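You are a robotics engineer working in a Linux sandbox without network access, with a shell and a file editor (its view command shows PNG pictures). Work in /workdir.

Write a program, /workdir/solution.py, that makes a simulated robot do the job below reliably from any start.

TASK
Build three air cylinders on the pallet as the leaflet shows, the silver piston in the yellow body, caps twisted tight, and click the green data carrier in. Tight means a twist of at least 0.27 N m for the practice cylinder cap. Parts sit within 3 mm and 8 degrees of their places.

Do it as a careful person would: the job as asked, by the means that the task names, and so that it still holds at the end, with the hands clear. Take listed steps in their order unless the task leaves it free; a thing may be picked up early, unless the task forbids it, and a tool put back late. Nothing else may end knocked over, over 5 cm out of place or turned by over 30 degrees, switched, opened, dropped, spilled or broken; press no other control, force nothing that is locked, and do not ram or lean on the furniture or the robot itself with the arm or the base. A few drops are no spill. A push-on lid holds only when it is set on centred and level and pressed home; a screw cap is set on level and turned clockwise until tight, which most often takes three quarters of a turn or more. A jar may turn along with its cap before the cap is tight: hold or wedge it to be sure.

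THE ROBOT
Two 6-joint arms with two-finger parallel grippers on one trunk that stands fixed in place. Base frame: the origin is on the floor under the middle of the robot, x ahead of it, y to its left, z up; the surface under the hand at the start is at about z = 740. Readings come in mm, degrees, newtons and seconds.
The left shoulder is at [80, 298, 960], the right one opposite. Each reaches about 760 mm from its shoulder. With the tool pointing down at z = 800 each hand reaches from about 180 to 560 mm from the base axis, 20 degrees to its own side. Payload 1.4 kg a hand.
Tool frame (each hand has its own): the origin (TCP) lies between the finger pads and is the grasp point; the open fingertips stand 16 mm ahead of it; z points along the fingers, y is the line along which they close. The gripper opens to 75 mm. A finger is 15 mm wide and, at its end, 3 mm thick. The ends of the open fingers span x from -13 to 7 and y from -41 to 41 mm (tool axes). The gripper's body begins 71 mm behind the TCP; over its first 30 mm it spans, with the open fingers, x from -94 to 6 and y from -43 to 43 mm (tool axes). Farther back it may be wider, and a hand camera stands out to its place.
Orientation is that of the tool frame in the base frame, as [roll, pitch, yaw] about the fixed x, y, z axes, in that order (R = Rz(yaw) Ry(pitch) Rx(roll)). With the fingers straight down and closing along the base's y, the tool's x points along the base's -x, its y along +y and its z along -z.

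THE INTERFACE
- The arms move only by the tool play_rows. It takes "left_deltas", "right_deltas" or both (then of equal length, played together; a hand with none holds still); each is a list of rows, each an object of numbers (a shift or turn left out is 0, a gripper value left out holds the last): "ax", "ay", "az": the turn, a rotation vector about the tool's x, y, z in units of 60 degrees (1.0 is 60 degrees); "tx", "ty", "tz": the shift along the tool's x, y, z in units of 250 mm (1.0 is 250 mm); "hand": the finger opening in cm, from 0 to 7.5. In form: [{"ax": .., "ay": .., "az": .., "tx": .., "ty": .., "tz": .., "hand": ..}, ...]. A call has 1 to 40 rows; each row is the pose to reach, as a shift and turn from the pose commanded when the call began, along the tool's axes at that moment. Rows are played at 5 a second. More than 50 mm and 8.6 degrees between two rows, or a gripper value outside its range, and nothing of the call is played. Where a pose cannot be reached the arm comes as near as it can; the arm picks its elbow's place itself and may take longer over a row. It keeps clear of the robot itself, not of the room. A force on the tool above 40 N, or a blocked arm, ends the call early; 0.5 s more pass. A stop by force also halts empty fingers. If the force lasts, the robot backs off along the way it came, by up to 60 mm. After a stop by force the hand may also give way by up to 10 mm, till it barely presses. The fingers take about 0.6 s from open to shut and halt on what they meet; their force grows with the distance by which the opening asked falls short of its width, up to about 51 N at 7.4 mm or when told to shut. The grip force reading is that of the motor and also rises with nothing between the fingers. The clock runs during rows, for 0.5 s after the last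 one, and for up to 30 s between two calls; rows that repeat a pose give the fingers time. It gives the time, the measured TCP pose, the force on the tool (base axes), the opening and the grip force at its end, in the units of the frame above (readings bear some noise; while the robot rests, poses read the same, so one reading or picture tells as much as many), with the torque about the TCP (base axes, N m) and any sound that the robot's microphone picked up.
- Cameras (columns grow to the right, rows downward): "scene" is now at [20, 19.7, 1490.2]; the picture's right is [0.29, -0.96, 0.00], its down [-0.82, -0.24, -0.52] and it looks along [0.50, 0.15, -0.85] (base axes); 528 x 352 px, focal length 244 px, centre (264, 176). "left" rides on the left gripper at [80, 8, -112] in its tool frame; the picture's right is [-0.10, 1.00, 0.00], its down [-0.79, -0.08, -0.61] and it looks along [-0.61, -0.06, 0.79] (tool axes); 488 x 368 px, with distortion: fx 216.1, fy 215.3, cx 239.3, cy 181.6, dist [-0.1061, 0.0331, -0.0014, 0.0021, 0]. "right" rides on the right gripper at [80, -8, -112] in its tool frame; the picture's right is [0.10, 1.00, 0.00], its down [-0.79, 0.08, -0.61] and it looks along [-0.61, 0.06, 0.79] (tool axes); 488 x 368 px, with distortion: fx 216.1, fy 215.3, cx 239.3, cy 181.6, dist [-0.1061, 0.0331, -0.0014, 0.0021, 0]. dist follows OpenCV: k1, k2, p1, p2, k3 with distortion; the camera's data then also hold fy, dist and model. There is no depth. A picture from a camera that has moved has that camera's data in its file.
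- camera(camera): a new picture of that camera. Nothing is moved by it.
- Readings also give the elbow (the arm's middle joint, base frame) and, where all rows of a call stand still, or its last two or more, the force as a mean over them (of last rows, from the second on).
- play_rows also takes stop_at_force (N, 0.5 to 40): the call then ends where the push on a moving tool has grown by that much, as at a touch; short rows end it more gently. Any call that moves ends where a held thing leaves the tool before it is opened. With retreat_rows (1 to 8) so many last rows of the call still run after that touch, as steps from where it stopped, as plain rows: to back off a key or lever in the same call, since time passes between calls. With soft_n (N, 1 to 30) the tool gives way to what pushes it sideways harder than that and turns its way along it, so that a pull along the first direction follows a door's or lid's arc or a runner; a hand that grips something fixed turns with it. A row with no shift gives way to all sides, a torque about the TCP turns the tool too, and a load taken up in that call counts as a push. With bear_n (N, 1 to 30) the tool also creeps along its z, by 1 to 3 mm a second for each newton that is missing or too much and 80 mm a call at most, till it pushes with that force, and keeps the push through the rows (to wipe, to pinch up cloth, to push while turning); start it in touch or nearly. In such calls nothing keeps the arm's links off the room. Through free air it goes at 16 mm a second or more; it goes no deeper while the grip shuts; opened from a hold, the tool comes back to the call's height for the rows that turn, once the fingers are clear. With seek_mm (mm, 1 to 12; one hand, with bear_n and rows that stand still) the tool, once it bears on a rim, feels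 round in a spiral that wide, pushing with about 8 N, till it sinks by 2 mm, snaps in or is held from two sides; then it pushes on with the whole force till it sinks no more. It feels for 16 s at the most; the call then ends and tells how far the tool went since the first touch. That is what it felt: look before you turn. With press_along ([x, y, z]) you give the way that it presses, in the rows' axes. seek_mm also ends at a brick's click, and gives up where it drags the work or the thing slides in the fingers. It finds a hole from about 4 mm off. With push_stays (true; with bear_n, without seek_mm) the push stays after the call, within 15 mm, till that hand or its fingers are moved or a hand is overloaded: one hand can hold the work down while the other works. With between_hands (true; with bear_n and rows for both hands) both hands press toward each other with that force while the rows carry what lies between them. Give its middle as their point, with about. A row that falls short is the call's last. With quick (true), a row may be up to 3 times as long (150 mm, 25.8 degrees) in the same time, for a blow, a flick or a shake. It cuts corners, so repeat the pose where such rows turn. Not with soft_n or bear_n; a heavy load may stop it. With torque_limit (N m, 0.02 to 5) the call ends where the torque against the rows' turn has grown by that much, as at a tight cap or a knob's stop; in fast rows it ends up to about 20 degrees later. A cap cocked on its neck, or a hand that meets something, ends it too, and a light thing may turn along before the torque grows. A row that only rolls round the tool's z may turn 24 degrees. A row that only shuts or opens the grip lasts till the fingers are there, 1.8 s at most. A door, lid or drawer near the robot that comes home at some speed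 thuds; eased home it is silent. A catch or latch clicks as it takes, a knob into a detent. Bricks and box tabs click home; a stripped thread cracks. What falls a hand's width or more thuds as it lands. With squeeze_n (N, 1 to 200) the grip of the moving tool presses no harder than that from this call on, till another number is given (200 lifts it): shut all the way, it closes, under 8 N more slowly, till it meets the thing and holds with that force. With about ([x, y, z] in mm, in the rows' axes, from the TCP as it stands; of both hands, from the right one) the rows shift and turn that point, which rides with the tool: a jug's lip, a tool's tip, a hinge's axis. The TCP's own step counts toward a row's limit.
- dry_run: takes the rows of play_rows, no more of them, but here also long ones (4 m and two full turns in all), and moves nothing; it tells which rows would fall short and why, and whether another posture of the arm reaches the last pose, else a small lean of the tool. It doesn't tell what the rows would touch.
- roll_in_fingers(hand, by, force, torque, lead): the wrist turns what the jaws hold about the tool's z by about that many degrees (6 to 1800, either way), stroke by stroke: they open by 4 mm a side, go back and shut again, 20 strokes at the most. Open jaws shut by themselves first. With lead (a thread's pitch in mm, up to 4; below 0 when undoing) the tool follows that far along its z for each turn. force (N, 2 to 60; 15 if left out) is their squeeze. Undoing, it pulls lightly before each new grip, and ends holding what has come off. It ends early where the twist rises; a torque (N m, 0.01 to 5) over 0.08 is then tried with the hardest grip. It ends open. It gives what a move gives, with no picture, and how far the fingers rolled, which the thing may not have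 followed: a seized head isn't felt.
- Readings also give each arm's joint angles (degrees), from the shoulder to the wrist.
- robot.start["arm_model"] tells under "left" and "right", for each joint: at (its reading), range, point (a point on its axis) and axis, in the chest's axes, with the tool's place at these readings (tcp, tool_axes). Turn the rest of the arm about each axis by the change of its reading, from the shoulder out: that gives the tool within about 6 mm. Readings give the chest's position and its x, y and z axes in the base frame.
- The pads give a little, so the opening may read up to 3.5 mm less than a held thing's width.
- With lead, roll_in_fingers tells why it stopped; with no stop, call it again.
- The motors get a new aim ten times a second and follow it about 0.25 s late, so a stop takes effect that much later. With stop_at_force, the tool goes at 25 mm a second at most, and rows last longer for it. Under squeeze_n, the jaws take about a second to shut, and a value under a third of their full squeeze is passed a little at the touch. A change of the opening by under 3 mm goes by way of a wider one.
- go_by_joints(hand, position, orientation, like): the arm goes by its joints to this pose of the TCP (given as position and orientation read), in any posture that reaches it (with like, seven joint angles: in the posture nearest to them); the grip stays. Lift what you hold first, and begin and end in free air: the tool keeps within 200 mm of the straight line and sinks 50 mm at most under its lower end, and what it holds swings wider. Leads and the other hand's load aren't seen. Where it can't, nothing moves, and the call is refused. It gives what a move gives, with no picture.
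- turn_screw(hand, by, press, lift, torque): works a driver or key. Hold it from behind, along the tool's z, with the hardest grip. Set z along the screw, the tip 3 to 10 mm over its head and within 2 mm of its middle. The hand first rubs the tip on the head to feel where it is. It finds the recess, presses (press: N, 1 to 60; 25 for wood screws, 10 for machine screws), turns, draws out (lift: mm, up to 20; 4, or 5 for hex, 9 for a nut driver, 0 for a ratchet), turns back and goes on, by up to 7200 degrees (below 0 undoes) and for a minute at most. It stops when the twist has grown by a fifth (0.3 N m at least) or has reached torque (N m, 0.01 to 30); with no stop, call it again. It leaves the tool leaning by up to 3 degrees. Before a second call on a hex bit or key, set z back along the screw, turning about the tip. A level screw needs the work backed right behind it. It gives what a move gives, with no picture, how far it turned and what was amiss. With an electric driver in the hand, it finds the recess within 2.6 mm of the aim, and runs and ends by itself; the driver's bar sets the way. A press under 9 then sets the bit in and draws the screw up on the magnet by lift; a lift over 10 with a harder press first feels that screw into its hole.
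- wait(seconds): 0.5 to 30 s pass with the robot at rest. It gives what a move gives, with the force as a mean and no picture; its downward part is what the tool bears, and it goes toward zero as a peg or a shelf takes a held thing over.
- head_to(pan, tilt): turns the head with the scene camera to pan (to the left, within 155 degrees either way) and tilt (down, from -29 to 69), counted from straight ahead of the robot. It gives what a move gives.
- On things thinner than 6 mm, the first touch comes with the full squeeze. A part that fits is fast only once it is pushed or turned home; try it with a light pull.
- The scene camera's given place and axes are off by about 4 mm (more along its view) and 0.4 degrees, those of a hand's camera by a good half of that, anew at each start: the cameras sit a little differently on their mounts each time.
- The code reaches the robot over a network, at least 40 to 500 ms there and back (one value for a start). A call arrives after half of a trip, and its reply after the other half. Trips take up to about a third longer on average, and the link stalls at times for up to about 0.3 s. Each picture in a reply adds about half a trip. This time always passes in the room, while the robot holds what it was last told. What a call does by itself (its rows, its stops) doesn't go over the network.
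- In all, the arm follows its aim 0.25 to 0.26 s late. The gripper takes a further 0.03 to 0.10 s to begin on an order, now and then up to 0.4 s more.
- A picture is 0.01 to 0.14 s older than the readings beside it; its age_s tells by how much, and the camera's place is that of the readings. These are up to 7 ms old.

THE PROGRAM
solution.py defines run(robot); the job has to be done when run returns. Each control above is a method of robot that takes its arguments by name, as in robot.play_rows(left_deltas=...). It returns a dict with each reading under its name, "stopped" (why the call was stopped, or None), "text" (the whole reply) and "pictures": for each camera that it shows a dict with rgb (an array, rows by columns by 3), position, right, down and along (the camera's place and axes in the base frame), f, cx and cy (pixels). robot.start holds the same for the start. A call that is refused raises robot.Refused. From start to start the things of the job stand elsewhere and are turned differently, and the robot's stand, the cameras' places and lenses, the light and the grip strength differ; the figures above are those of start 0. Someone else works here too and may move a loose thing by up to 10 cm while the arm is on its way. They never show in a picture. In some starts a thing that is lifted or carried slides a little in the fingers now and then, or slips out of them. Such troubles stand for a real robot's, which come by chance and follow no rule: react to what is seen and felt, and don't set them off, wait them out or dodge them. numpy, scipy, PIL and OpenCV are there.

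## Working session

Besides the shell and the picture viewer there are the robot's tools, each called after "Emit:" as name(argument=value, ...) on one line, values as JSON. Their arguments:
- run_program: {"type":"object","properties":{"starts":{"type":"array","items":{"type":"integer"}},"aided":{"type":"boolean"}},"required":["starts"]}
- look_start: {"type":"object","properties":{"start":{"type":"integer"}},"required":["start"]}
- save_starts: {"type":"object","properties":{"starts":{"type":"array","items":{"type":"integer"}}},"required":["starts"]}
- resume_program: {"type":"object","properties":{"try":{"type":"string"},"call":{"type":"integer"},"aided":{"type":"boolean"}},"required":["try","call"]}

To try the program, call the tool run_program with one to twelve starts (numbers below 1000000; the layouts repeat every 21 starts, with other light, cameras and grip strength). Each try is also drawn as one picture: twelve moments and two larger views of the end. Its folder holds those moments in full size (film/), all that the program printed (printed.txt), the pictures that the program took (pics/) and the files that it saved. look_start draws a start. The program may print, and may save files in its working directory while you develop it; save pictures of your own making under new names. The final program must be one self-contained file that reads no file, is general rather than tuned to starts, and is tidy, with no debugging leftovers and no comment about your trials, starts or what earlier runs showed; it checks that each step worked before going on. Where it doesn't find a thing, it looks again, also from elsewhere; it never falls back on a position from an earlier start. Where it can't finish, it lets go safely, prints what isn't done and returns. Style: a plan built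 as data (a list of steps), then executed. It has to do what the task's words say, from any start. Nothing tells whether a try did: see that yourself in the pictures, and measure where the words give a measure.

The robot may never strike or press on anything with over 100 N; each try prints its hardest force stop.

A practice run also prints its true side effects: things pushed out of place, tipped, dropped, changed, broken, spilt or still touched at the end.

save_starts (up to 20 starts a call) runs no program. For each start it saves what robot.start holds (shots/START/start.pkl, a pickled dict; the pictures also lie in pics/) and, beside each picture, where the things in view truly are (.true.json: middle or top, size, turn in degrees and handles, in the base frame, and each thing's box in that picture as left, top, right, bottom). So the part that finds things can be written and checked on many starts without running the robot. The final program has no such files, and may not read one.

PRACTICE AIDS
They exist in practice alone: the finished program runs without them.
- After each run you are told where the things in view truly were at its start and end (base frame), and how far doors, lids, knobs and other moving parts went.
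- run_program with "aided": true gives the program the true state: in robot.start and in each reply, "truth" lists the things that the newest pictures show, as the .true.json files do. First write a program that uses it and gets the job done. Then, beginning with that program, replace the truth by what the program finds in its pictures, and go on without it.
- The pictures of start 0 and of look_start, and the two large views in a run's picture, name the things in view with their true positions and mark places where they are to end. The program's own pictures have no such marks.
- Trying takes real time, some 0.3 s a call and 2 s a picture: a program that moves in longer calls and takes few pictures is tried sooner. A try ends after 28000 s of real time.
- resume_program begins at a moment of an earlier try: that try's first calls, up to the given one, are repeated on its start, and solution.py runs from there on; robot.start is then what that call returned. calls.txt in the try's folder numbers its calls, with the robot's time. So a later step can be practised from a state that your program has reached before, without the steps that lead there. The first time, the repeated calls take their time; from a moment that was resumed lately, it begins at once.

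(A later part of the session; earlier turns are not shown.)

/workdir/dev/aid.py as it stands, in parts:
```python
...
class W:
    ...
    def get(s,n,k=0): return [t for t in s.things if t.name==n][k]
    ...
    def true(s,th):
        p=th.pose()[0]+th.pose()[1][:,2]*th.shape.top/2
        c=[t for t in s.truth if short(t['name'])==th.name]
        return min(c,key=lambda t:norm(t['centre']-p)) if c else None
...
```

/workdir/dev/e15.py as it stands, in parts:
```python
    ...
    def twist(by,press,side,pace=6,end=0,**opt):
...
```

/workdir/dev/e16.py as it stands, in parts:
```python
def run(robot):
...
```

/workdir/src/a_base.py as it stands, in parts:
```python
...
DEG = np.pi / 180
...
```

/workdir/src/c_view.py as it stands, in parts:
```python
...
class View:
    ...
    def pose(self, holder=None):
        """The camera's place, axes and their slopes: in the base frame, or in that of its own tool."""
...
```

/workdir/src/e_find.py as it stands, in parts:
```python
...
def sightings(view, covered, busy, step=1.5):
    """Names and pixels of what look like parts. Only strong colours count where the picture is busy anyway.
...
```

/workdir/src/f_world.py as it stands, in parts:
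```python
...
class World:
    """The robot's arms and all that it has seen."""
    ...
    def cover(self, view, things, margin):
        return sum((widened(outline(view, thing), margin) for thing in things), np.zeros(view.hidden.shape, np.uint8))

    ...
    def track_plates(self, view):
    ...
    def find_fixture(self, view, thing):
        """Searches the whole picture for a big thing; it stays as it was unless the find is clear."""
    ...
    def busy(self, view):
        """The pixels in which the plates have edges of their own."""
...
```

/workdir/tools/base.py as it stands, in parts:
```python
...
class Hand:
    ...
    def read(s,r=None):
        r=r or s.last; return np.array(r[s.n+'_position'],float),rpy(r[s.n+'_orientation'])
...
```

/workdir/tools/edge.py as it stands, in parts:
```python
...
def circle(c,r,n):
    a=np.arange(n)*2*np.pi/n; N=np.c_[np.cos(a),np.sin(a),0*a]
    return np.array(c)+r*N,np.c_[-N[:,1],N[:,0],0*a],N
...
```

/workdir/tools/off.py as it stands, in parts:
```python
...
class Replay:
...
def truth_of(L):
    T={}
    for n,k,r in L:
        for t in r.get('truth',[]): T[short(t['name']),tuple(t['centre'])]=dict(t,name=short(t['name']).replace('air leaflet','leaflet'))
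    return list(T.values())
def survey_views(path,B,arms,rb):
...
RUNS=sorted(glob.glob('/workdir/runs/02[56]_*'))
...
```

```bash
cd /workdir; cat src/e_find.py src/f_world.py
```

```text
# ---------------------------------------------------------------- finding things

AREA = (270, 780), (-520, 740)
HUES = {"red body": (0, 20), "yellow body": (47, 22), "carrier": (135, 40), "cap": (213, 25)}
LYING = [np.array([np.cos(yaw), np.sin(yaw), 0]) for yaw in np.arange(0, 360, 15) * DEG]


def outline(view, thing, points=None):
    """A mask of the pixels that a thing, or a convex set of its points, covers."""
    place, axes, _ = view.relative(thing)
    points = (thing.shape.hull if points is None else points) @ axes.T + place
    points = (points[:, None] + (points - points[:, None]) * np.linspace(0, 0.5, 6)[:, None, None, None]).reshape(-1, 3)
    points = points[(points[:, 2] > 10) & (norm(points[:, :2]) < 2 * points[:, 2])]
    mask = np.zeros(view.hidden.shape, np.uint8)
    if len(points):
        cv2.fillConvexPoly(mask, cv2.convexHull(np.int32(view.pixels(points) * 16)), 1, shift=4)
    return mask


def widened(mask, pixels):
    return cv2.dilate(mask, cv2.getStructuringElement(cv2.MORPH_ELLIPSE, (2 * pixels + 1,) * 2))


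def from_above(view, height, step, covered):
    """A grid of places on a level plane over the table, their pixels, and which of them show."""
    grid = np.stack(np.meshgrid(*(np.arange(*span, step) for span in AREA), [TABLE + height], indexing="ij"), -1)[:, :, 0]
    pixels = view.project(grid)
    return grid, pixels, sample(view.hidden + covered, pixels) < 0.1


def likely_poses(view, shape, covered, count=6, step=3.0):
    """Places and axes at which the level edges of a big thing agree best with the picture."""
    grid, pixels, shows = from_above(view, shape.lip, step, covered)
    image = cv2.GaussianBlur(sample(view.image, pixels), (0, 0), 0.8)
    slope = (np.gradient(image, axis=0) + 1j * np.gradient(image, axis=1)) * shows[..., None]
    fields = slope.mean(2) / (abs(slope.mean(2)) + 0.01), (slope ** 2).mean(2) / ((abs(slope) ** 2).mean(2) + 1e-4)
    size = 256, 512
    spectra = [np.fft.fft2(cv2.GaussianBlur(f.real, (0, 0), 0.7) + 1j * cv2.GaussianBlur(f.imag, (0, 0), 0.7), size)
               for f in fields]
    edges = shape.edges(1e4 * UP)
    edges = edges[abs(edges.points[:, 2] - shape.lip) < 3]
    signed, peaks = edges.colours.any(1), []
    for yaw in np.arange(0, 360, 3) * DEG:
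        points, normals = ((v[:, 0] + 1j * v[:, 1]) * np.exp(1j * yaw) for v in (edges.points, edges.sides))
        total = 0
        for spectrum, weights in zip(spectra, (normals * signed, normals ** 2 * ~signed)):
            pattern = np.zeros(size, complex)
            np.add.at(pattern, (np.rint(points.real / step).astype(int), np.rint(points.imag / step).astype(int)), weights)
            total = total + spectrum * np.fft.fft2(pattern).conj()
        merit = np.fft.ifft2(total).real[:grid.shape[0], :grid.shape[1]]
        peaks.append((merit.max(), grid.reshape(-1, 3)[merit.argmax()] - shape.lip * UP, yaw))
    poses = []
    for _, place, yaw in sorted(peaks, key=lambda peak: -peak[0]):
        if all(norm(place - other) > 15 or abs(wrap(yaw - turn)) > 10 * DEG for other, turn in poses):
            poses.append((place, yaw))
    return [(place, rot(UP * yaw)) for place, yaw in poses[:count]]


def sightings(view, covered, busy, step=1.5):
    """Names and pixels of what look like parts. Only strong colours count where the picture is busy anyway.
    Small grey parts are all called springs, with a figure for their shine."""
    grid, pixels, shows = from_above(view, 12, step, covered)
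    shows &= norm(grid - view.pose()[0]) < 430
    plain = shows & (sample(busy, pixels) == 0)
    found = []

    def mean(values, radius, where):
        disc = cv2.getStructuringElement(cv2.MORPH_ELLIPSE, (2 * int(radius / step) + 1,) * 2).astype(np.float32)
        total, count = (cv2.filter2D(np.float32(v), -1, disc / disc.sum()) for v in (values * where, where))
        return total / (count + 0.15) * (count > 0.5)

    def collect(name, merit, least, shine=None):
        radius, merit = SHAPES[name].radius, cv2.GaussianBlur(merit, (0, 0), 1.5)
        while merit.max() > least:
            at = np.unravel_index(merit.argmax(), merit.shape)
            distance = norm(grid - grid[at])
            found.append((name, pixels[at], 0 if shine is None else shine[at]))
            merit[distance < 1.5 * radius + 8] = 0
            plain[distance < 1.3 * radius + 5] = False

    hue, saturation, value = np.moveaxis(sample(cv2.cvtColor(view.image, cv2.COLOR_RGB2HSV), pixels), -1, 0)
    for name, (middle, spread) in HUES.items():
        coloured = (abs((hue - middle + 180) % 360 - 180) < spread) & (saturation > 0.42) & (value > 0.2)
        collect(name, mean(coloured, SHAPES[name].radius, shows), 0.35)
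        plain &= widened(np.uint8(coloured), 2) == 0

    light = np.log(view.image.mean(2) + 0.03)
    detail = sample(cv2.GaussianBlur(abs(light - cv2.GaussianBlur(light, (0, 0), 2)), (0, 0), 1), pixels)
    light = sample(light, pixels)
    around = cv2.GaussianBlur(light * plain, (0, 0), 25) / (cv2.GaussianBlur(np.float32(plain), (0, 0), 25) + 1e-4)
    light -= cv2.medianBlur(np.uint8(np.clip(np.where(plain, light, around) * 150 + 160, 0, 255)), 41) / 150 - 160 / 150
    collect("black piston", mean(np.maximum(-light, 0), 11, plain), 0.55)
    plain &= widened(np.uint8(light < -1.0), 2) == 0
    collect("white body", mean(np.minimum(detail, 0.08), 24, plain), 0.036)
    collect("spring", mean(detail, 11, plain) - 0.5 * mean(detail, 24, plain), 0.018, mean(light, 11, plain) / mean(detail, 11, plain).clip(0.01) + 2.4)
    return found


def coil_merits(view, middle):
    """How well the wires in the picture agree with a spring that stands, or lies in each of the ways LYING."""
    light = np.log(view.image.mean(2) + 0.03)
    down, right = np.gradient(light - cv2.GaussianBlur(light, (0, 0), 2.5))
    size = np.hypot(right, down) + 1e-6
    grain = cv2.GaussianBlur(np.stack([(right ** 2 - down ** 2) / size, 2 * right * down / size, size], -1), (0, 0), 1.2)
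    eye, sight, _ = view.pose()
    coils = Edges.join([ring(z * UP, 9.2, 20, 1, EITHER) for z in np.linspace(-9, 9, 7)])
    shifts = np.mgrid[-4:5:2, -4:5:2].reshape(2, -1, 1).transpose(1, 2, 0) * view.focal / norm(middle - eye)
    merits = []
    for axis in [UP] + LYING:
        pixels, _, normals = coils.in_picture(view, (middle - eye) @ sight, sight.T @ turn_between(UP, axis))
        values, (x, y) = sample(grain, pixels + shifts), normals.T
        merits.append(((values[..., 0] * (x * x - y * y) + values[..., 1] * 2 * x * y) / (values[..., 2] + 0.02)).mean(1).max())
    return np.array(merits)


# ---------------------------------------------------------------- what is where

STOCK = {"red body": 1, "yellow body": 1, "white body": 1, "black piston": 2, "silver piston": 1, "spring": 3,
         "cap": 3, "carrier": 1}
GREY_PARTS = "spring", "silver piston"
ANYWHERE = np.array([40, 40, 0, 0, 0, 0])


class World:
    """The robot's arms and all that it has seen."""

    def __init__(self, robot):
        self.robot, self.belief = robot, Belief()
        self.belief.put("scene", np.zeros(6), np.r_[4, 4, 4, [0.4 * DEG] * 3])
        self.arms = [Arm(robot, self.belief, name) for name in ("left", "right")]
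        self.fixtures = [Thing(self.belief, name) for name in ("leaflet", "pallet", "piston board", "shell board")]
        self.pallet, self.parts = self.fixtures[1], []
        for arm in self.arms:
            view, fingers = View(robot.start["pictures"][arm.name], self.belief, arm), Fingers(arm)
            view.hidden[:] = 0
            fit = match(view, fingers)
            if fit and fit.quality > 0.4:
                adopt(view, fingers, fit)

    @property
    def things(self):
        return [thing for thing in self.fixtures + self.parts if thing.known]

    def loose(self, *names):
        """The parts of some kinds that are neither held nor in their places, the surest first."""
        parts = [part for part in self.parts if part.known and not part.holder and not part.seat]
        return sorted((part for part in parts if part.name in names or not names), key=lambda part: -part.sightings)

    def cover(self, view, things, margin):
        return sum((widened(outline(view, thing), margin) for thing in things), np.zeros(view.hidden.shape, np.uint8))

    # -- things that are known

    def track(self, view, thing, quality=0.42):
        """Fits a thing where it is believed to be, and tells whether it is there."""
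        fit = match(view, thing, self.things)
        there = bool(fit and fit.quality > quality and fit.surprise < 25)
        if there:
            adopt(view, thing, fit)
        return there

    def track_plates(self, view):
        for plate in self.fixtures[1:]:
            if plate.known and (view.arm is None or norm(view.relative(plate)[0]) < 400):
                fit = match(view, plate, self.things)
                if fit and fit.count > 70 and fit.quality > 0.5 and fit.surprise < 25:
                    adopt(view, plate, fit)
                elif fit and fit.count > 70 and view.arm:
                    self.find_fixture(view, plate)

    def look(self, arm):
        """A new picture from a hand's camera, which first shows where the hand is."""
        view = View(self.robot.camera(camera=arm.name)["pictures"][arm.name], self.belief, arm)
        self.track_plates(view)
        return view

    # -- things that are not

    def find_fixture(self, view, thing):
        """Searches the whole picture for a big thing; it stays as it was unless the find is clear."""
        others = [other for other in self.things if other is not thing and (other.seat is None or thing is not self.pallet)]
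        trial, fits = self.spare(thing.name), []
        for place, axes in likely_poses(view, thing.shape, self.cover(view, others, 2)):
            trial.put(place, axes, np.array([4, 4, 0, 0, 0, 2 * DEG]) * ([1, 1, 1, 1, 1, 1] if isinstance(thing.shape, Plate) else [4, 4, 1, 1, 1, 1]))
            fit = match(view, trial, others)
            if fit and fit.count > 90:
                fits.append((fit.quality * fit.count ** 0.25, place, axes, fit))
        trial.known = False
        fits.sort(key=lambda entry: -entry[0])
        if fits and fits[0][3].quality > 0.55:
            merit, place, axes, fit = fits[0]
            if not any(entry[0] > 0.92 * merit and entry[2][:, 0] @ axes[:, 0] < 0.5 for entry in fits):
                thing.put(place, axes, [40, 40, 0.05, 0, 0, 20 * DEG])
                adopt(view, thing, fit)
                for part in self.parts:
                    if part.known and part.seat is not None and not part.holder and thing is self.pallet:
                        part.put(*self.on_pallet(part.seat), [1.5, 1.5, 0.3, 0, 0, 0])

    def on_pallet(self, seat):
        place, axes = self.pallet.pose()
        return place + axes @ seat, axes

    def spare(self, name):
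        """A fresh thing, in the room of a forgotten one if there is any."""
        part = next((part for part in self.parts if not part.known), None)
        if part is None:
            self.parts.append(Thing(self.belief, name))
            return self.parts[-1]
        part.__init__(self.belief, name)
        return part

    def support(self, place, name):
        """The height on which a part rests at a place, and the doubt about it."""
        for plate in self.fixtures[1:]:
            origin, axes = plate.pose()
            spot = ((place - origin) @ axes)[:2]
            if plate.known and (abs(spot) < plate.shape.half).all():
                if name == "cap" and any(norm(spot - peg) < 20 for peg in plate.shape.pegs):
                    return TABLE + PEG_TOP - 4, 0.5
                if any(norm(spot - pocket[:2]) < pocket[2] - SHAPES[name].radius + 10 for pocket in plate.shape.pockets):
                    return TABLE + plate.shape.top - 3.5, 2.0
                return TABLE + plate.shape.top, 0.5
        return TABLE, 0.05

    def rest(self, part, view, pixel, axis):
        """Puts a part where a pixel of its middle shows it, resting with its axis in a given direction."""
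        eye, ray = view.pose()[0], view.ray(pixel)
        axes = turn_between(UP, axis) if axis[2] > -0.9 else np.diag([1.0, -1, -1])
        middle = axis * part.shape.top / 2
        height = middle[2] - (part.shape.hull @ axes[2]).min()
        for level in (PEG_TOP - 4, 14, 0):
            place = eye + ray * (TABLE + level + height - eye[2]) / ray[2]
            level, doubt = self.support(place, part.name)
            if level > TABLE:
                break
        spread, across = np.diag([4.0, 4.0, doubt, 0, 0, 0]) ** 2, np.cross(axis, UP)
        spread[5, 5] = (8 * DEG * norm(across)) ** 2
        part.put(eye + ray * (level + height - eye[2]) / ray[2] - middle, axes, spread)

    def settle(self, part, view, pixel):
        """Finds out how a part rests that shows at a pixel; tells whether it fits there at all."""
        def tried(axis):
            self.rest(part, view, pixel, axis)
            fit = match(view, part, self.things)
            return (fit.quality * (1 - 0.004 * fit.surprise) if fit else 0), fit, axis

        if part.name == "spring":
            best = tried(([UP] + LYING)[np.argmax(part.coils)])
        else:
            best = tried(UP)
            if best[0] < 0.55 and part.name not in GREY_PARTS and norm(view.relative(part)[0]) < 300:
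                droop = UP * (-0.26 if "piston" in part.name else 0)
                other = max((tried(unit(axis + droop)) for axis in LYING[::2] + [-UP]), key=lambda entry: entry[0])
                best = other if other[0] > best[0] + 0.15 else best
        self.rest(part, view, pixel, best[2])
        if best[0] > 0.4:
            self.belief.loosen(part, ANYWHERE)
            adopt(view, part, best[1])
        return best[0] > 0.4

    def busy(self, view):
        """The pixels in which the plates have edges of their own."""
        mask = np.zeros(view.hidden.shape, np.uint8)
        for plate in self.fixtures[1:]:
            if plate.known:
                shape = plate.shape
                face = np.array([(x * (shape.half[0] - 16), y * (shape.half[1] - 16), shape.top) for x in (-1, 1) for y in (-1, 1)])
                mask |= widened(outline(view, plate), 3) & ~outline(view, plate, face)
                marks = [ring(np.array([x, y, shape.top]), r + 3, 16, 1, GREY).points for x, y, r in shape.pockets]
                marks += [np.vstack([ring(np.r_[peg, z], PEG_RADIUS + 5, 12, 1, GREY).points for z in (shape.top, PEG_TOP)])
                          for peg in shape.pegs]
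                if shape.label:
                    marks.append(np.array([(x, y, shape.top) for x in shape.label[:2] for y in shape.label[2:]]))
                for points in marks:
                    mask |= widened(outline(view, plate, points), 3)
        return mask

    def observe(self, view):
        """Brings what is known of all loose things in line with a picture."""
        for thing in self.fixtures[1 if view.arm else 0:]:
            if not thing.known:
                self.find_fixture(view, thing)
        if view.arm is None:
            return
        taken = [thing for thing in self.things if thing.holder or thing.seat is not None or thing.name == "leaflet"]
        covered, unseen = self.cover(view, taken, 6), self.loose()
        for name, pixel, shine in sightings(view, covered, self.busy(view)):
            eye, ray = view.pose()[0], view.ray(pixel)
            def aside(part):
                return norm(np.cross(part.middle() - eye, ray))
            kin = [part for part in unseen if (part.name in GREY_PARTS if name == "spring" else part.name == name)
                   and aside(part) < 8 + 0.7 * part.shape.radius]
            part = min(kin, key=aside) if kin else self.spare(name)
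            before = part.name, np.argmax(part.coils)
            if name == "spring":
                if not kin:
                    self.rest(part, view, pixel, UP)
                part.shine += np.clip(shine, -1.5, 1.5)
                part.coils += coil_merits(view, part.middle()) * (250 / norm(part.middle() - eye)) ** 2
                part.name = GREY_PARTS[int(part.shine > 0)]
            if kin:
                unseen.remove(part)
            if kin and before == (part.name, np.argmax(part.coils)) and self.track(view, part, 0.5):
                part.sightings += 1
            elif not kin or part.sightings < 2 or before != (part.name, np.argmax(part.coils)) or aside(part) > 7:
                fits = self.settle(part, view, pixel)
                part.sightings += 1 if fits else 0.3
                part.known = fits or bool(kin) or name not in ("white body", "black piston")
        for part in unseen:
            mask = outline(view, part)
            others = self.cover(view, [thing for thing in self.things if thing is not part], 2)
            if mask.any() and not (mask * (view.hidden + others)).any() and norm(view.relative(part)[0]) < 350:
                part.sightings = min(part.sightings, 2) - 1
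                part.known = part.sightings > 0
```

```bash
cd /workdir; cat tools/off.py; cat dev/e16.py; cat dev/aid.py; cat dev/log.py; cat tools/build.py; python - <<'E'
import json,glob,collections
for s in range(21):
    T={}
    for f in sorted(glob.glob(f'shots/{s}/pics/*scene*.true.json')):
        d=json.load(open(f))
        if s==0: print(str(d)[:600])
E
```

```text
import sys,pickle,glob,time
sys.path.insert(0,'/workdir/tools')
from rep import *
for f in sorted(glob.glob('/workdir/src/[e-z]_*.py')): exec(compile(open(f).read(),f,'exec'))
class Replay:
    Refused=RuntimeError
    def __init__(s,path): s.L=pickle.load(open(path+'/log.pkl','rb')); s.start=s.L[0][2]; s.i=0
    def __getattr__(s,name):
        def call(**kw):
            s.i+=1; n,k,r=s.L[s.i]; assert n==name,(n,name,s.i); return r
        return call
def truth_of(L):
    T={}
    for n,k,r in L:
        for t in r.get('truth',[]): T[short(t['name']),tuple(t['centre'])]=dict(t,name=short(t['name']).replace('air leaflet','leaflet'))
    return list(T.values())
def survey_views(path,B,arms,rb):
    park=lambda a:a.solve(np.array([230,a.side*480,960.]),tool_axes(a.side*40*DEG,0))[0]
    for a in arms.values(): a.jump(park(a))
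    rb.head_to(); yield View(rb.camera()['pictures']['scene'],B)
    for h,hs in (('left',(35,12,-12,-35)),('right',(35,12,-12))):
        a=arms[h]
        for r,t,order in ((400,-5,hs),(530,18,hs[::-1])) if '025_' in path else ((350,-12,hs),(470,4,[x+12 for x in hs[::-1]] if h=='left' else (-24,0,24))):
            for hd in order:
                p=np.r_[a.points[0,:2]+r*np.array([np.cos(hd*DEG),np.sin(hd*DEG)]),880 if '025_' in path else 915]
                a.follow([a.solve(p,tool_axes(hd*DEG,t*DEG))[0]]); yield View(rb.camera()['pictures'][h],B,a)
        a.follow([park(a)])
def begin(path):
    rb=Replay(path); B=Belief(); arms={h:Arm(rb,B,h) for h in('left','right')}; B.put('scene',np.zeros(6),np.r_[4,4,4,[.4*DEG]*3])
    for h,a in arms.items():
        v=View(rb.start['pictures'][h],B,a); v.hidden*=0; F=Fingers(a); adopt(v,F,match(v,F))
    return rb,B,arms,truth_of(rb.L)
RUNS=sorted(glob.glob('/workdir/runs/02[56]_*'))
def tput(th,t):
    c=np.array(t['centre'])
    if t['tilt']: ax=rot(UP*t['yaw']*DEG)@rot([np.pi/2,0,0]); c=c-ax[:,2]*10
    else: ax=rot(UP*t['yaw']*DEG); c[2]=t['foot_top_z'][0]
    if t['name']=='leaflet': c-=ax[:,1]*92
    th.put(c,ax,[.4,.4,.05,0,0,.4*DEG*isinstance(th.shape,Plate)]); th.t=t
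def true_views(path):
    rb,B,arms,T=begin(path); things=[]
    for t in T:
        if t['name'] in SHAPES: th=Thing(B,t['name'],SHAPES[t['name']]); tput(th,t); things.append(th)
    for i,v in enumerate(survey_views(path,B,arms,rb)):
        for th in things:
            if isinstance(th.shape,Plate):
                f=match(v,th,things)
                if f and f.count>50 and f.quality>.45 and f.surprise<25: adopt(v,th,f)
        yield i,v,things
def run(robot):
    B=Belief(); arms={h:Arm(robot,B,h) for h in('left','right')}
    park=lambda a:a.solve(np.array([230,a.side*480,960.]),tool_axes(a.side*40*DEG,0))[0]
    for a in arms.values(): a.jump(park(a))
    robot.head_to(pan=8,tilt=60); robot.camera(camera='scene')
    for h,hs in (('left',(35,12,-12,-35)),('right',(35,12,-12))):
        a=arms[h]
        for r,t,order in ((350,-12,hs),(470,4,[x+12*(1 if h=="left" else -1)*0+12 for x in hs[::-1]] if h=="left" else [x+0 for x in (-24,0,24)])):
            for hd in order:
                p=np.r_[a.points[0,:2]+r*np.array([np.cos(hd*DEG),np.sin(hd*DEG)]),915]
                q,ok=a.solve(p,tool_axes(hd*DEG,t*DEG)); a.follow([q]); robot.camera(camera=h)
                if not ok: print('no',h,r,hd)
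        a.follow([park(a)])
NM={'practice pallet':'pallet','cylinder shell board':'shell board','piston and spring board':'piston board','practice cylinder cap':'cap','data carrier':'carrier','practice spring':'spring'}
def short(n): return NM.get(n,n.replace('practice ','').replace('cylinder ',''))
def said(r): return [l for l in r['text'].split('\n') if l and not any(l.startswith(p) for p in('time','left','right','chest','head'))]
class W:
    def __init__(s,robot):
        s.robot=robot; s.B=B=Belief(); s.arms={h:Arm(robot,B,h) for h in('left','right')}; B.put('scene',np.zeros(6),np.r_[4,4,4,[.4*DEG]*3])
        for h,a in s.arms.items():
            v=View(robot.start['pictures'][h],B,a); v.hidden*=0; F=Fingers(a); f=match(v,F); adopt(v,F,f)
            a.jump(a.solve(np.array([230,a.side*480,960.]),tool_axes(a.side*40*DEG,0))[0])
        robot.head_to(pan=8,tilt=60); r=robot.camera(camera='scene'); s.things=[]; s.truth=r['truth']
        for t in r['truth']:
            n=short(t['name'])
            if n in SHAPES:
                th=Thing(B,n,SHAPES[n]); th.t=t; c=np.array(t['centre'])
                if t['tilt']: ax=rot(UP*t['yaw']*DEG)@rot([np.pi/2,0,0]); c=c-ax[:,2]*10
                else: ax=rot(UP*t['yaw']*DEG); c[2]=t['foot_top_z'][0]
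                th.put(c,ax,[.4,.4,.05,0,0,.4*DEG*isinstance(th.shape,Plate)]); s.things.append(th)
    def get(s,n,k=0): return [t for t in s.things if t.name==n][k]
    def look(s,a,parts=(),tag=None):
        r=s.robot.camera(camera=a.name); v=View(r['pictures'][a.name],s.B,a); o=''; s.truth=r['truth']
        for th in s.things:
            if th.holder is None and hasattr(th,'t'):
                c=[t for t in s.truth if short(t['name'])==th.name]
                if len(c)==1 and th.name in('pallet','red body','white body','yellow body','carrier','silver piston') and norm((c[0]['centre']-th.pose()[0])[:2])>15:
                    print('MOVED',th.name); t=c[0]; th.put(np.r_[t['centre'][:2],t['foot_top_z'][0]],rot(UP*t['yaw']*DEG),[.4,.4,.05,0,0,.4*DEG*isinstance(th.shape,Plate)])
        for th in [t for t in s.things if isinstance(t.shape,Plate)]+list(parts):
            if norm(v.relative(th)[0])>380: continue
            f=match(v,th,s.things)
            if f and f.count>(70 if isinstance(th.shape,Plate) else 12):
                o+=' %s q%.2f n%d s%.0f %s'%(th.name[:6],f.quality,f.count,f.surprise,f.twist[:3].round(1))
                if f.quality>.4 and f.surprise<25: adopt(v,th,f)
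        if tag: print('look',tag,o)
        return v
    def tilt_for(s,a,p,yawoff=0,bend=55):
        for t in range(0,55,3):
            q,ok=a.joints_for(p,tool_axes(a.heading(p)+yawoff,t*DEG))
            if ok and q[2]>bend*DEG: return t*DEG
    def travel(s,a,p,ax,opening=None,z=880):
        o,f=a.true_pose(a.q); path=[]
        if o[2]<z-20: a.go(np.r_[o[:2]-unit(o[:2]-a.points[0,:2])*10,z],f)
        a.follow([a.joints_for(np.r_[p[:2]-unit(p[:2]-a.points[0,:2])*25,z],ax)[0]],opening); a.go(p,ax)
    def true(s,th):
        p=th.pose()[0]+th.pose()[1][:,2]*th.shape.top/2
        c=[t for t in s.truth if short(t['name'])==th.name]
        return min(c,key=lambda t:norm(t['centre']-p)) if c else None
    def tr(s,th):
        p=th.pose()[0]+th.pose()[1][:,2]*th.shape.top/2; t=s.true(th)
        return 'unseen' if t is None else '%s est-true %s tilt %s est %.1f z %s yaw %s'%(th.name,(p-t['centre']).round(1),t['tilt'],lean_of(th.pose()[1][:,2])/DEG,t['foot_top_z'],t['yaw'])
    def pick(s,a,th,tipz,tilt,opening,squeeze=30,yawoff=0,lift=True,near=False):
        c=th.pose()[0]; ax=tool_axes(a.heading(c)+yawoff,tilt); tip=np.array([0,0,17.])
        at=lambda up:th.pose()[0]+UP*(tipz+up)+ax[:,2]*[1,1,0]*4; pose=lambda up:(at(up)-ax@tip,ax)
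        if not near: s.travel(a,*pose(th.shape.top-tipz+30),opening=75); s.look(a,[th])
        a.go(*pose(th.shape.top-tipz+9),opening=opening); s.look(a,[th])
        m=a.trim(tip,at(0),th.shape.top-tipz+7,1.2,3); a.sink(tip,m[1]); s.look(a,[th],'at'); m=a.trim(tip,at(0),0,.7,.6); print('trim',np.array(m),a.tries,'roll %.1f'%(a.true_pose()[1][2,1]/DEG))
        r=a.grip(0,squeeze); th.hand_to(a); print('grip',a.width,r[a.name+'_gripper_force'],th.local_pose()[0])
        p,A,sl=th.local_pose(); mid=p+A[:,2]*(tipz+4)
        s.B.loosen(th,[.5,2,.3,2*DEG,1*DEG,0]); H=np.vstack([carried(sl,mid-p)[1],np.cross(A[:,2],[0,1,0])@sl[3:]])
        s.B.learn(H,np.array([-mid[1],-A[1,2]]),np.diag([.2,.5*DEG])**2)
        if lift: o,f=a.true_pose(a.q); a.go(o+UP*40,f,step=10); s.look(a,[th],'held'); print(s.tr(th),th.local_pose()[0])
    def over(s,a,th,target,yaw):
        p,A,_=th.local_pose(); f=tool_axes(yaw,0); f=turn_between(f@A[:,2],UP)@f
        return target-f@p,f
    def state(s,a,tag,th,base): print(tag,'foot',(th.pose()[0]-base).round(1),'F',a.force,'w',a.width,a.reply['stopped'],said(a.reply))
    def above(s,a,th,base,rim,extra=(),yawoff=0,off=np.zeros(3)):
        yaw=a.heading(base())+yawoff
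        s.travel(a,*s.over(a,th,base()+UP*(rim+30),yaw)); s.look(a,[th]+list(extra))
        a.go(*s.over(a,th,base()+UP*(rim+8),yaw),step=10); s.look(a,[th]+list(extra),'over')
        for k in range(2):
            m=a.trim(th.local_pose()[0],base()+UP*(rim-.5)+off,4.5); s.look(a,[th]+list(extra)); print('trim',np.array(m),a.tries,end=' ')
    def put(s,a,th,base,rim,depth,rel,extra=(),off=np.zeros(3)):
        s.above(a,th,base,rim,extra,off=off); foot=th.local_pose()[0]
        a.sink(foot,th.pose()[0][2]-base()[2]-rim+depth,load=np.zeros(6)); s.state(a,'down',th,base())
        a.follow([a.q]); a.grip(rel); th.hand_to(None); th.put(base(),np.eye(3),[1,1,1,0,0,0]); o,f=a.true_pose(a.q); a.go(o+UP*35,f,step=10); a.grip(75); s.look(a,[th],'after'); print(s.tr(th))
import pickle, time, traceback
np.set_printoptions(precision=2,suppress=True,linewidth=200)
class Logged:
    def __init__(s,robot):
        s.r=robot; s.start=robot.start; s.Refused=robot.Refused; s.log=[('start',{},robot.start)]
    def __getattr__(s,name):
        def call(**kw):
            try: r=getattr(s.r,name)(**kw)
            except s.Refused as e:
                s.log.append((name,kw,('refused',str(e)))); raise
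            s.log.append((name,kw,r)); return r
        return call
_run=run
def run(robot):
    L=Logged(robot); t=time.process_time()
    try: _run(L)
    except Exception: print(traceback.format_exc())
    finally:
        pickle.dump(L.log,open('log.pkl','wb')); print('calls',len(L.log),'cpu',round(time.process_time()-t))
import sys,glob
src=''.join(open(f).read() for f in sorted(glob.glob('/workdir/src/*.py')))
for extra in sys.argv[1:]:
    src+='\n'+open('/workdir/dev/'+extra+'.py').read()
open('/workdir/solution.py','w').write(src)
compile(src,'solution.py','exec')
{'time_s': 0.0, 'things': [{'name': 'practice pallet', 'centre': [490.0, 135.0, 754.0], 'size': [220.0, 120.0, 28.0], 'yaw': -90.0, 'tilt': 0, 'foot_top_z': [740.0, 768.0], 'box': [236, 150, 292, 188]}, {'name': 'red practice cylinder body', 'centre': [558.0, 531.0, 755.0], 'size': [48.0, 48.0, 30.0], 'yaw': -24.0, 'tilt': 0, 'foot_top_z': [740.0, 770.0]}, {'name': 'black practice piston', 'centre': [477.0, -264.0, 754.0], 'size': [23.0, 23.0, 28.0], 'yaw': -2.0, 'tilt': 0, 'foot_top_z': [740.0, 768.0], 'box': [379, 198, 387, 206]}, {'name': 'practice spring', 'centre': [374.0, 209.0, 750.0], 
```

```bash
cd /workdir; cat > tools/lay2.py <<'E'
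import json,glob,numpy as np
import sys
sys.path.insert(0,'/workdir/tools')
NM={'practice pallet':'pallet','cylinder shell board':'shell board','piston and spring board':'piston board','practice cylinder cap':'cap','data carrier':'carrier','practice spring':'spring'}
def short(n): return NM.get(n,n.replace('practice ','').replace('cylinder ',''))
def layout(s):
    T={}
    for f in sorted(glob.glob(f'/workdir/shots/{s}/pics/*.true.json')):
        for t in json.load(open(f))['things']: T[short(t['name']),tuple(t['centre'])]=dict(t,name=short(t['name']))
    return list(T.values())
if __name__=='__main__':
  for s in range(21):
    T=layout(s); o=''
    for t in T:
        if t['name'] in('pallet','shell board','piston board') or 'leaf' in t['name'] or t['name']=='cap': continue
        if t['foot_top_z'][0]>741 or t['tilt']: o+=' | %s %s %s t%s'%(t['name'],t['centre'][:2],t['foot_top_z'],t['tilt'])
    print(s,len(T),o)
E
python tools/lay2.py
cat > tmp/t6.py <<'E'
exec(open('/workdir/tools/off.py').read())
import cv2
COL={'red body':(255,0,0),'yellow body':(255,200,0),'white body':(255,255,255),'carrier':(0,255,0),'cap':(0,0,255),'spring':(0,255,255),'black piston':(255,0,255)}
path=[p for p in RUNS if p.endswith(sys.argv[1])][0]
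rb=Replay(path); w=World(rb); ims=[]
for i,v in enumerate(survey_views(path,w.belief,{a.name:a for a in w.arms},rb)):
    w.track_plates(v)
    for thing in w.fixtures[1 if v.arm else 0:]:
        if not thing.known: w.find_fixture(v,thing)
    if v.arm is None: continue
    im=v.rgb.copy(); busy=w.busy(v); cov=w.cover(v,[f for f in w.fixtures[:1] if f.known],6)
    im[(busy>0)]=im[(busy>0)]*[1,.85,.85]
    for n,p,s in sightings(v,cov,busy): cv2.circle(im,tuple(int(x) for x in p),12,COL[n],1)
    ims.append(im[::-1,::-1][100:])
print([(f.name,f.pose()[0].round()) for f in w.fixtures]); print([(t['name'],t['centre']) for t in truth_of(rb.L) if t['name'] in('pallet','shell board','piston board')])
ims=ims[:12]
cv2.imwrite('tmp/a.png',np.vstack([np.hstack(ims[i:i+3]) for i in range(0,12,3)])[...,::-1])
E
time python tmp/t6.py 42
```

```text
0 16 
1 16 
2 15  | white body [489.0, 276.0] [751.0, 781.0] t0
3 14 
4 15  | spring [613.0, -171.0] [738.0, 762.0] t90
5 16  | red body [468.0, 209.0] [751.0, 781.0] t0
6 15  | spring [430.0, -99.0] [738.0, 762.0] t90
7 16  | spring [378.0, -106.0] [736.0, 764.0] t90
8 15 
9 14 
10 16 
11 16 
12 15 
13 15 
14 15 
15 16  | spring [384.0, -167.0] [736.0, 764.0] t90
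16 15 
17 14 
18 14 
19 15 
20 15 
[('leaflet', array([662., 199., 740.])), ('pallet', array([482., 136., 740.])), ('piston board', array([ 511., -117.,  740.])), ('shell board', array([501., 388., 740.]))]
[('pallet', [490.0, 135.0, 754.0]), ('shell board', [510.0, 385.0, 753.0]), ('piston board', [519.0, -116.0, 747.0])]
real	0m24.587s
user	0m25.271s
sys	0m1.389s
```

View /workdir/tmp/a.png

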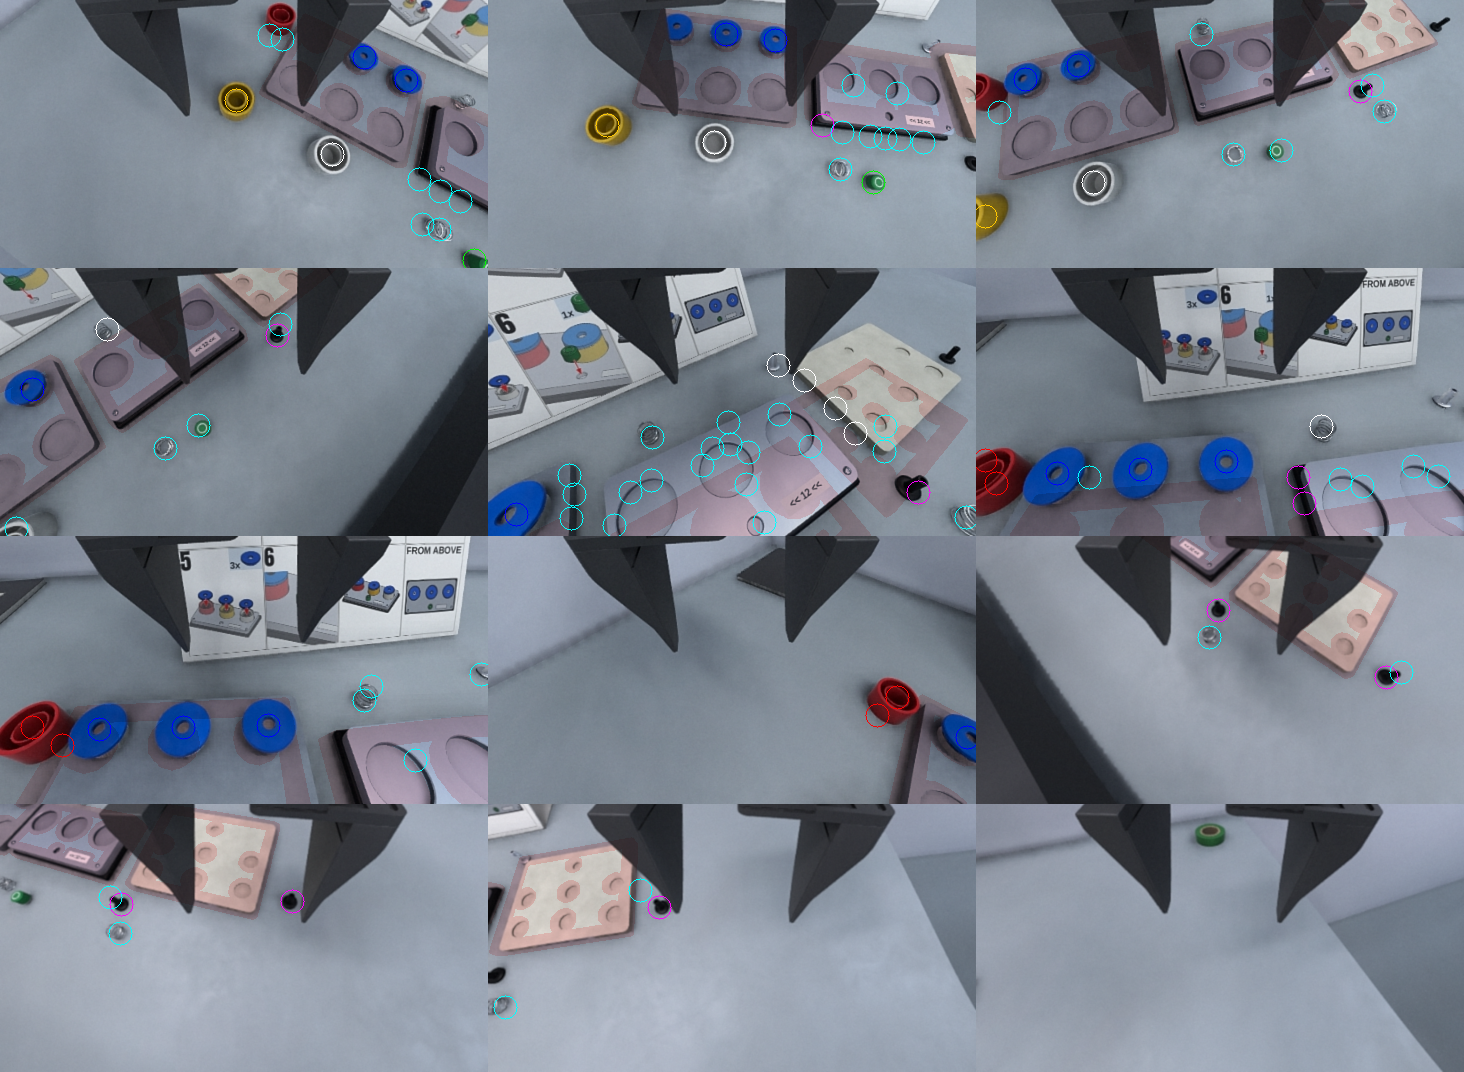

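```bash
cd /workdir; cat > tmp/t7.py <<'E'
exec(open('/workdir/tools/off.py').read())
import cProfile,pstats
path=[p for p in RUNS if p.endswith(sys.argv[1])][0]
rb=Replay(path); w=World(rb); ims=[]; T={t['name']:t for t in truth_of(rb.L)}
_m=match
def match(view,thing,others=()):
    f=_m(view,thing,others)
    if f and thing in w.fixtures: print('    ',thing.name,'q%.2f n%d s%.1f'%(f.quality,f.count,f.surprise),f.twist[:3].round(1),(f.twist[3:]/DEG).round(1))
    return f
def main():
  for i,v in enumerate(survey_views(path,w.belief,{a.name:a for a in w.arms},rb)):
    print(i)
    w.track_plates(v)
    for thing in w.fixtures[1 if v.arm else 0:]:
        if not thing.known: w.find_fixture(v,thing); print('   find',thing.name,thing.known)
    print('  ',[(f.name[:3],(f.pose()[0]-T[f.name]['centre'])[:2].round(1)) for f in w.fixtures[1:] if f.known])
    if i>6: break
cProfile.run('main()','tmp/prof'); pstats.Stats('tmp/prof').sort_stats('cumtime').print_stats(14)
E
python tmp/t7.py 42 | cut -c1-170
```

```text
0
   find leaflet True
   find pallet True
   find piston board True
   find shell board False
   [('pal', array([-3.3,  0.8])), ('pis', array([-3.9,  1.3]))]
1
   find shell board True
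   [('pal', array([-3.3,  0.8])), ('pis', array([-3.9,  1.3])), ('she', array([-12.5,   1. ]))]
2
     shell board q0.90 n93 s1.3 [-1.5  0.8 -2.5] [-0.6  0.1 -0.2]
   [('pal', array([-3.3,  0.8])), ('pis', array([-3.9,  1.3])), ('she', array([-16.5,  -2.1]))]
3
     pallet q0.92 n132 s4.2 [ -8.4 -12.5  -0.1] [ 0.7 -0.2  0.1]
     shell board q0.81 n149 s0.2 [-0.  -0.2  0.1] [-0.1  0.  -0.1]
   [('pal', array([-7. ,  0.5])), ('pis', array([-7.,  1.])), ('she', array([-9.5,  2.4]))]
4
     pallet q0.91 n154 s0.4 [0.1 0.1 0.2] [ 0.  -0.1 -0.2]
   [('pal', array([-7. ,  0.3])), ('pis', array([-6.9,  0.8])), ('she', array([-9.3,  2.3]))]
5
     pallet q0.13 n103 s1.5 [1.6 7.5 2.8] [-1.1  0.1  0.2]
     piston board q0.14 n230 s1.1 [-1.6 -7.  -2.5] [ 0.7 -0.4  0.2]
   [('pal', array([-7. ,  0.3])), ('pis', array([-6.9,  0.8])), ('she', array([-9.3,  2.3]))]
6
     pallet q0.11 n25 s0.3 [ 0.1 -3.1 -0.7] [ 0.4 -0.   0. ]
     shell board q0.13 n27 s3.4 [ -1.  -11.8  -5.2] [ 1.7 -0.1 -0.2]
   [('pal', array([-7. ,  0.3])), ('pis', array([-6.9,  0.8])), ('she', array([-9.3,  2.3]))]
7
     pallet q0.67 n70 s21.2 [-8.   5.9 -1.9] [-0.3 -0.6 -0. ]
     shell board q0.43 n43 s7.4 [-2.9  5.6  4.5] [-0.8 -0.5  0.2]
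   [('pal', array([-7. ,  0.3])), ('pis', array([-6.9,  0.8])), ('she', array([-9.3,  2.3]))]
Wed Dec 23 13:09:03 2026    tmp/prof

         1312400 function calls (1312237 primitive calls) in 19.545 seconds

   Ordered by: cumulative time
   List reduced from 354 to 14 due to restriction <14>

   ncalls  tottime  percall  cumtime  percall filename:lineno(function)
        1    0.000    0.000   19.545   19.545 {built-in method builtins.exec}
        1    0.000    0.000   19.545   19.545 <string>:1(<module>)
        1    0.000    0.000   19.545   19.545 /workdir/tmp/t7.py:10(main)
        7    0.002    0.000   16.229    2.318 /workdir/src/f_world.py:66(find_fixture)
       53    0.001    0.000   13.920    0.263 /workdir/tmp/t7.py:6(match)
       53    0.043    0.001   13.916    0.263 /workdir/src/d_things.py:232(match)
       53    2.517    0.047   11.767    0.222 /workdir/src/c_view.py:158(scatter)
        8    0.000    0.000    9.834    1.229 /workdir/src/f_world.py:49(track_plates)
        7    0.695    0.099    5.451    0.779 /workdir/src/e_find.py:32(likely_poses)
    40874    4.153    0.000    4.153    0.000 {method 'reduce' of 'numpy.ufunc' objects}
    25574    0.028    0.000    3.843    0.000 /workdir/src/a_base.py:32(norm)
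```

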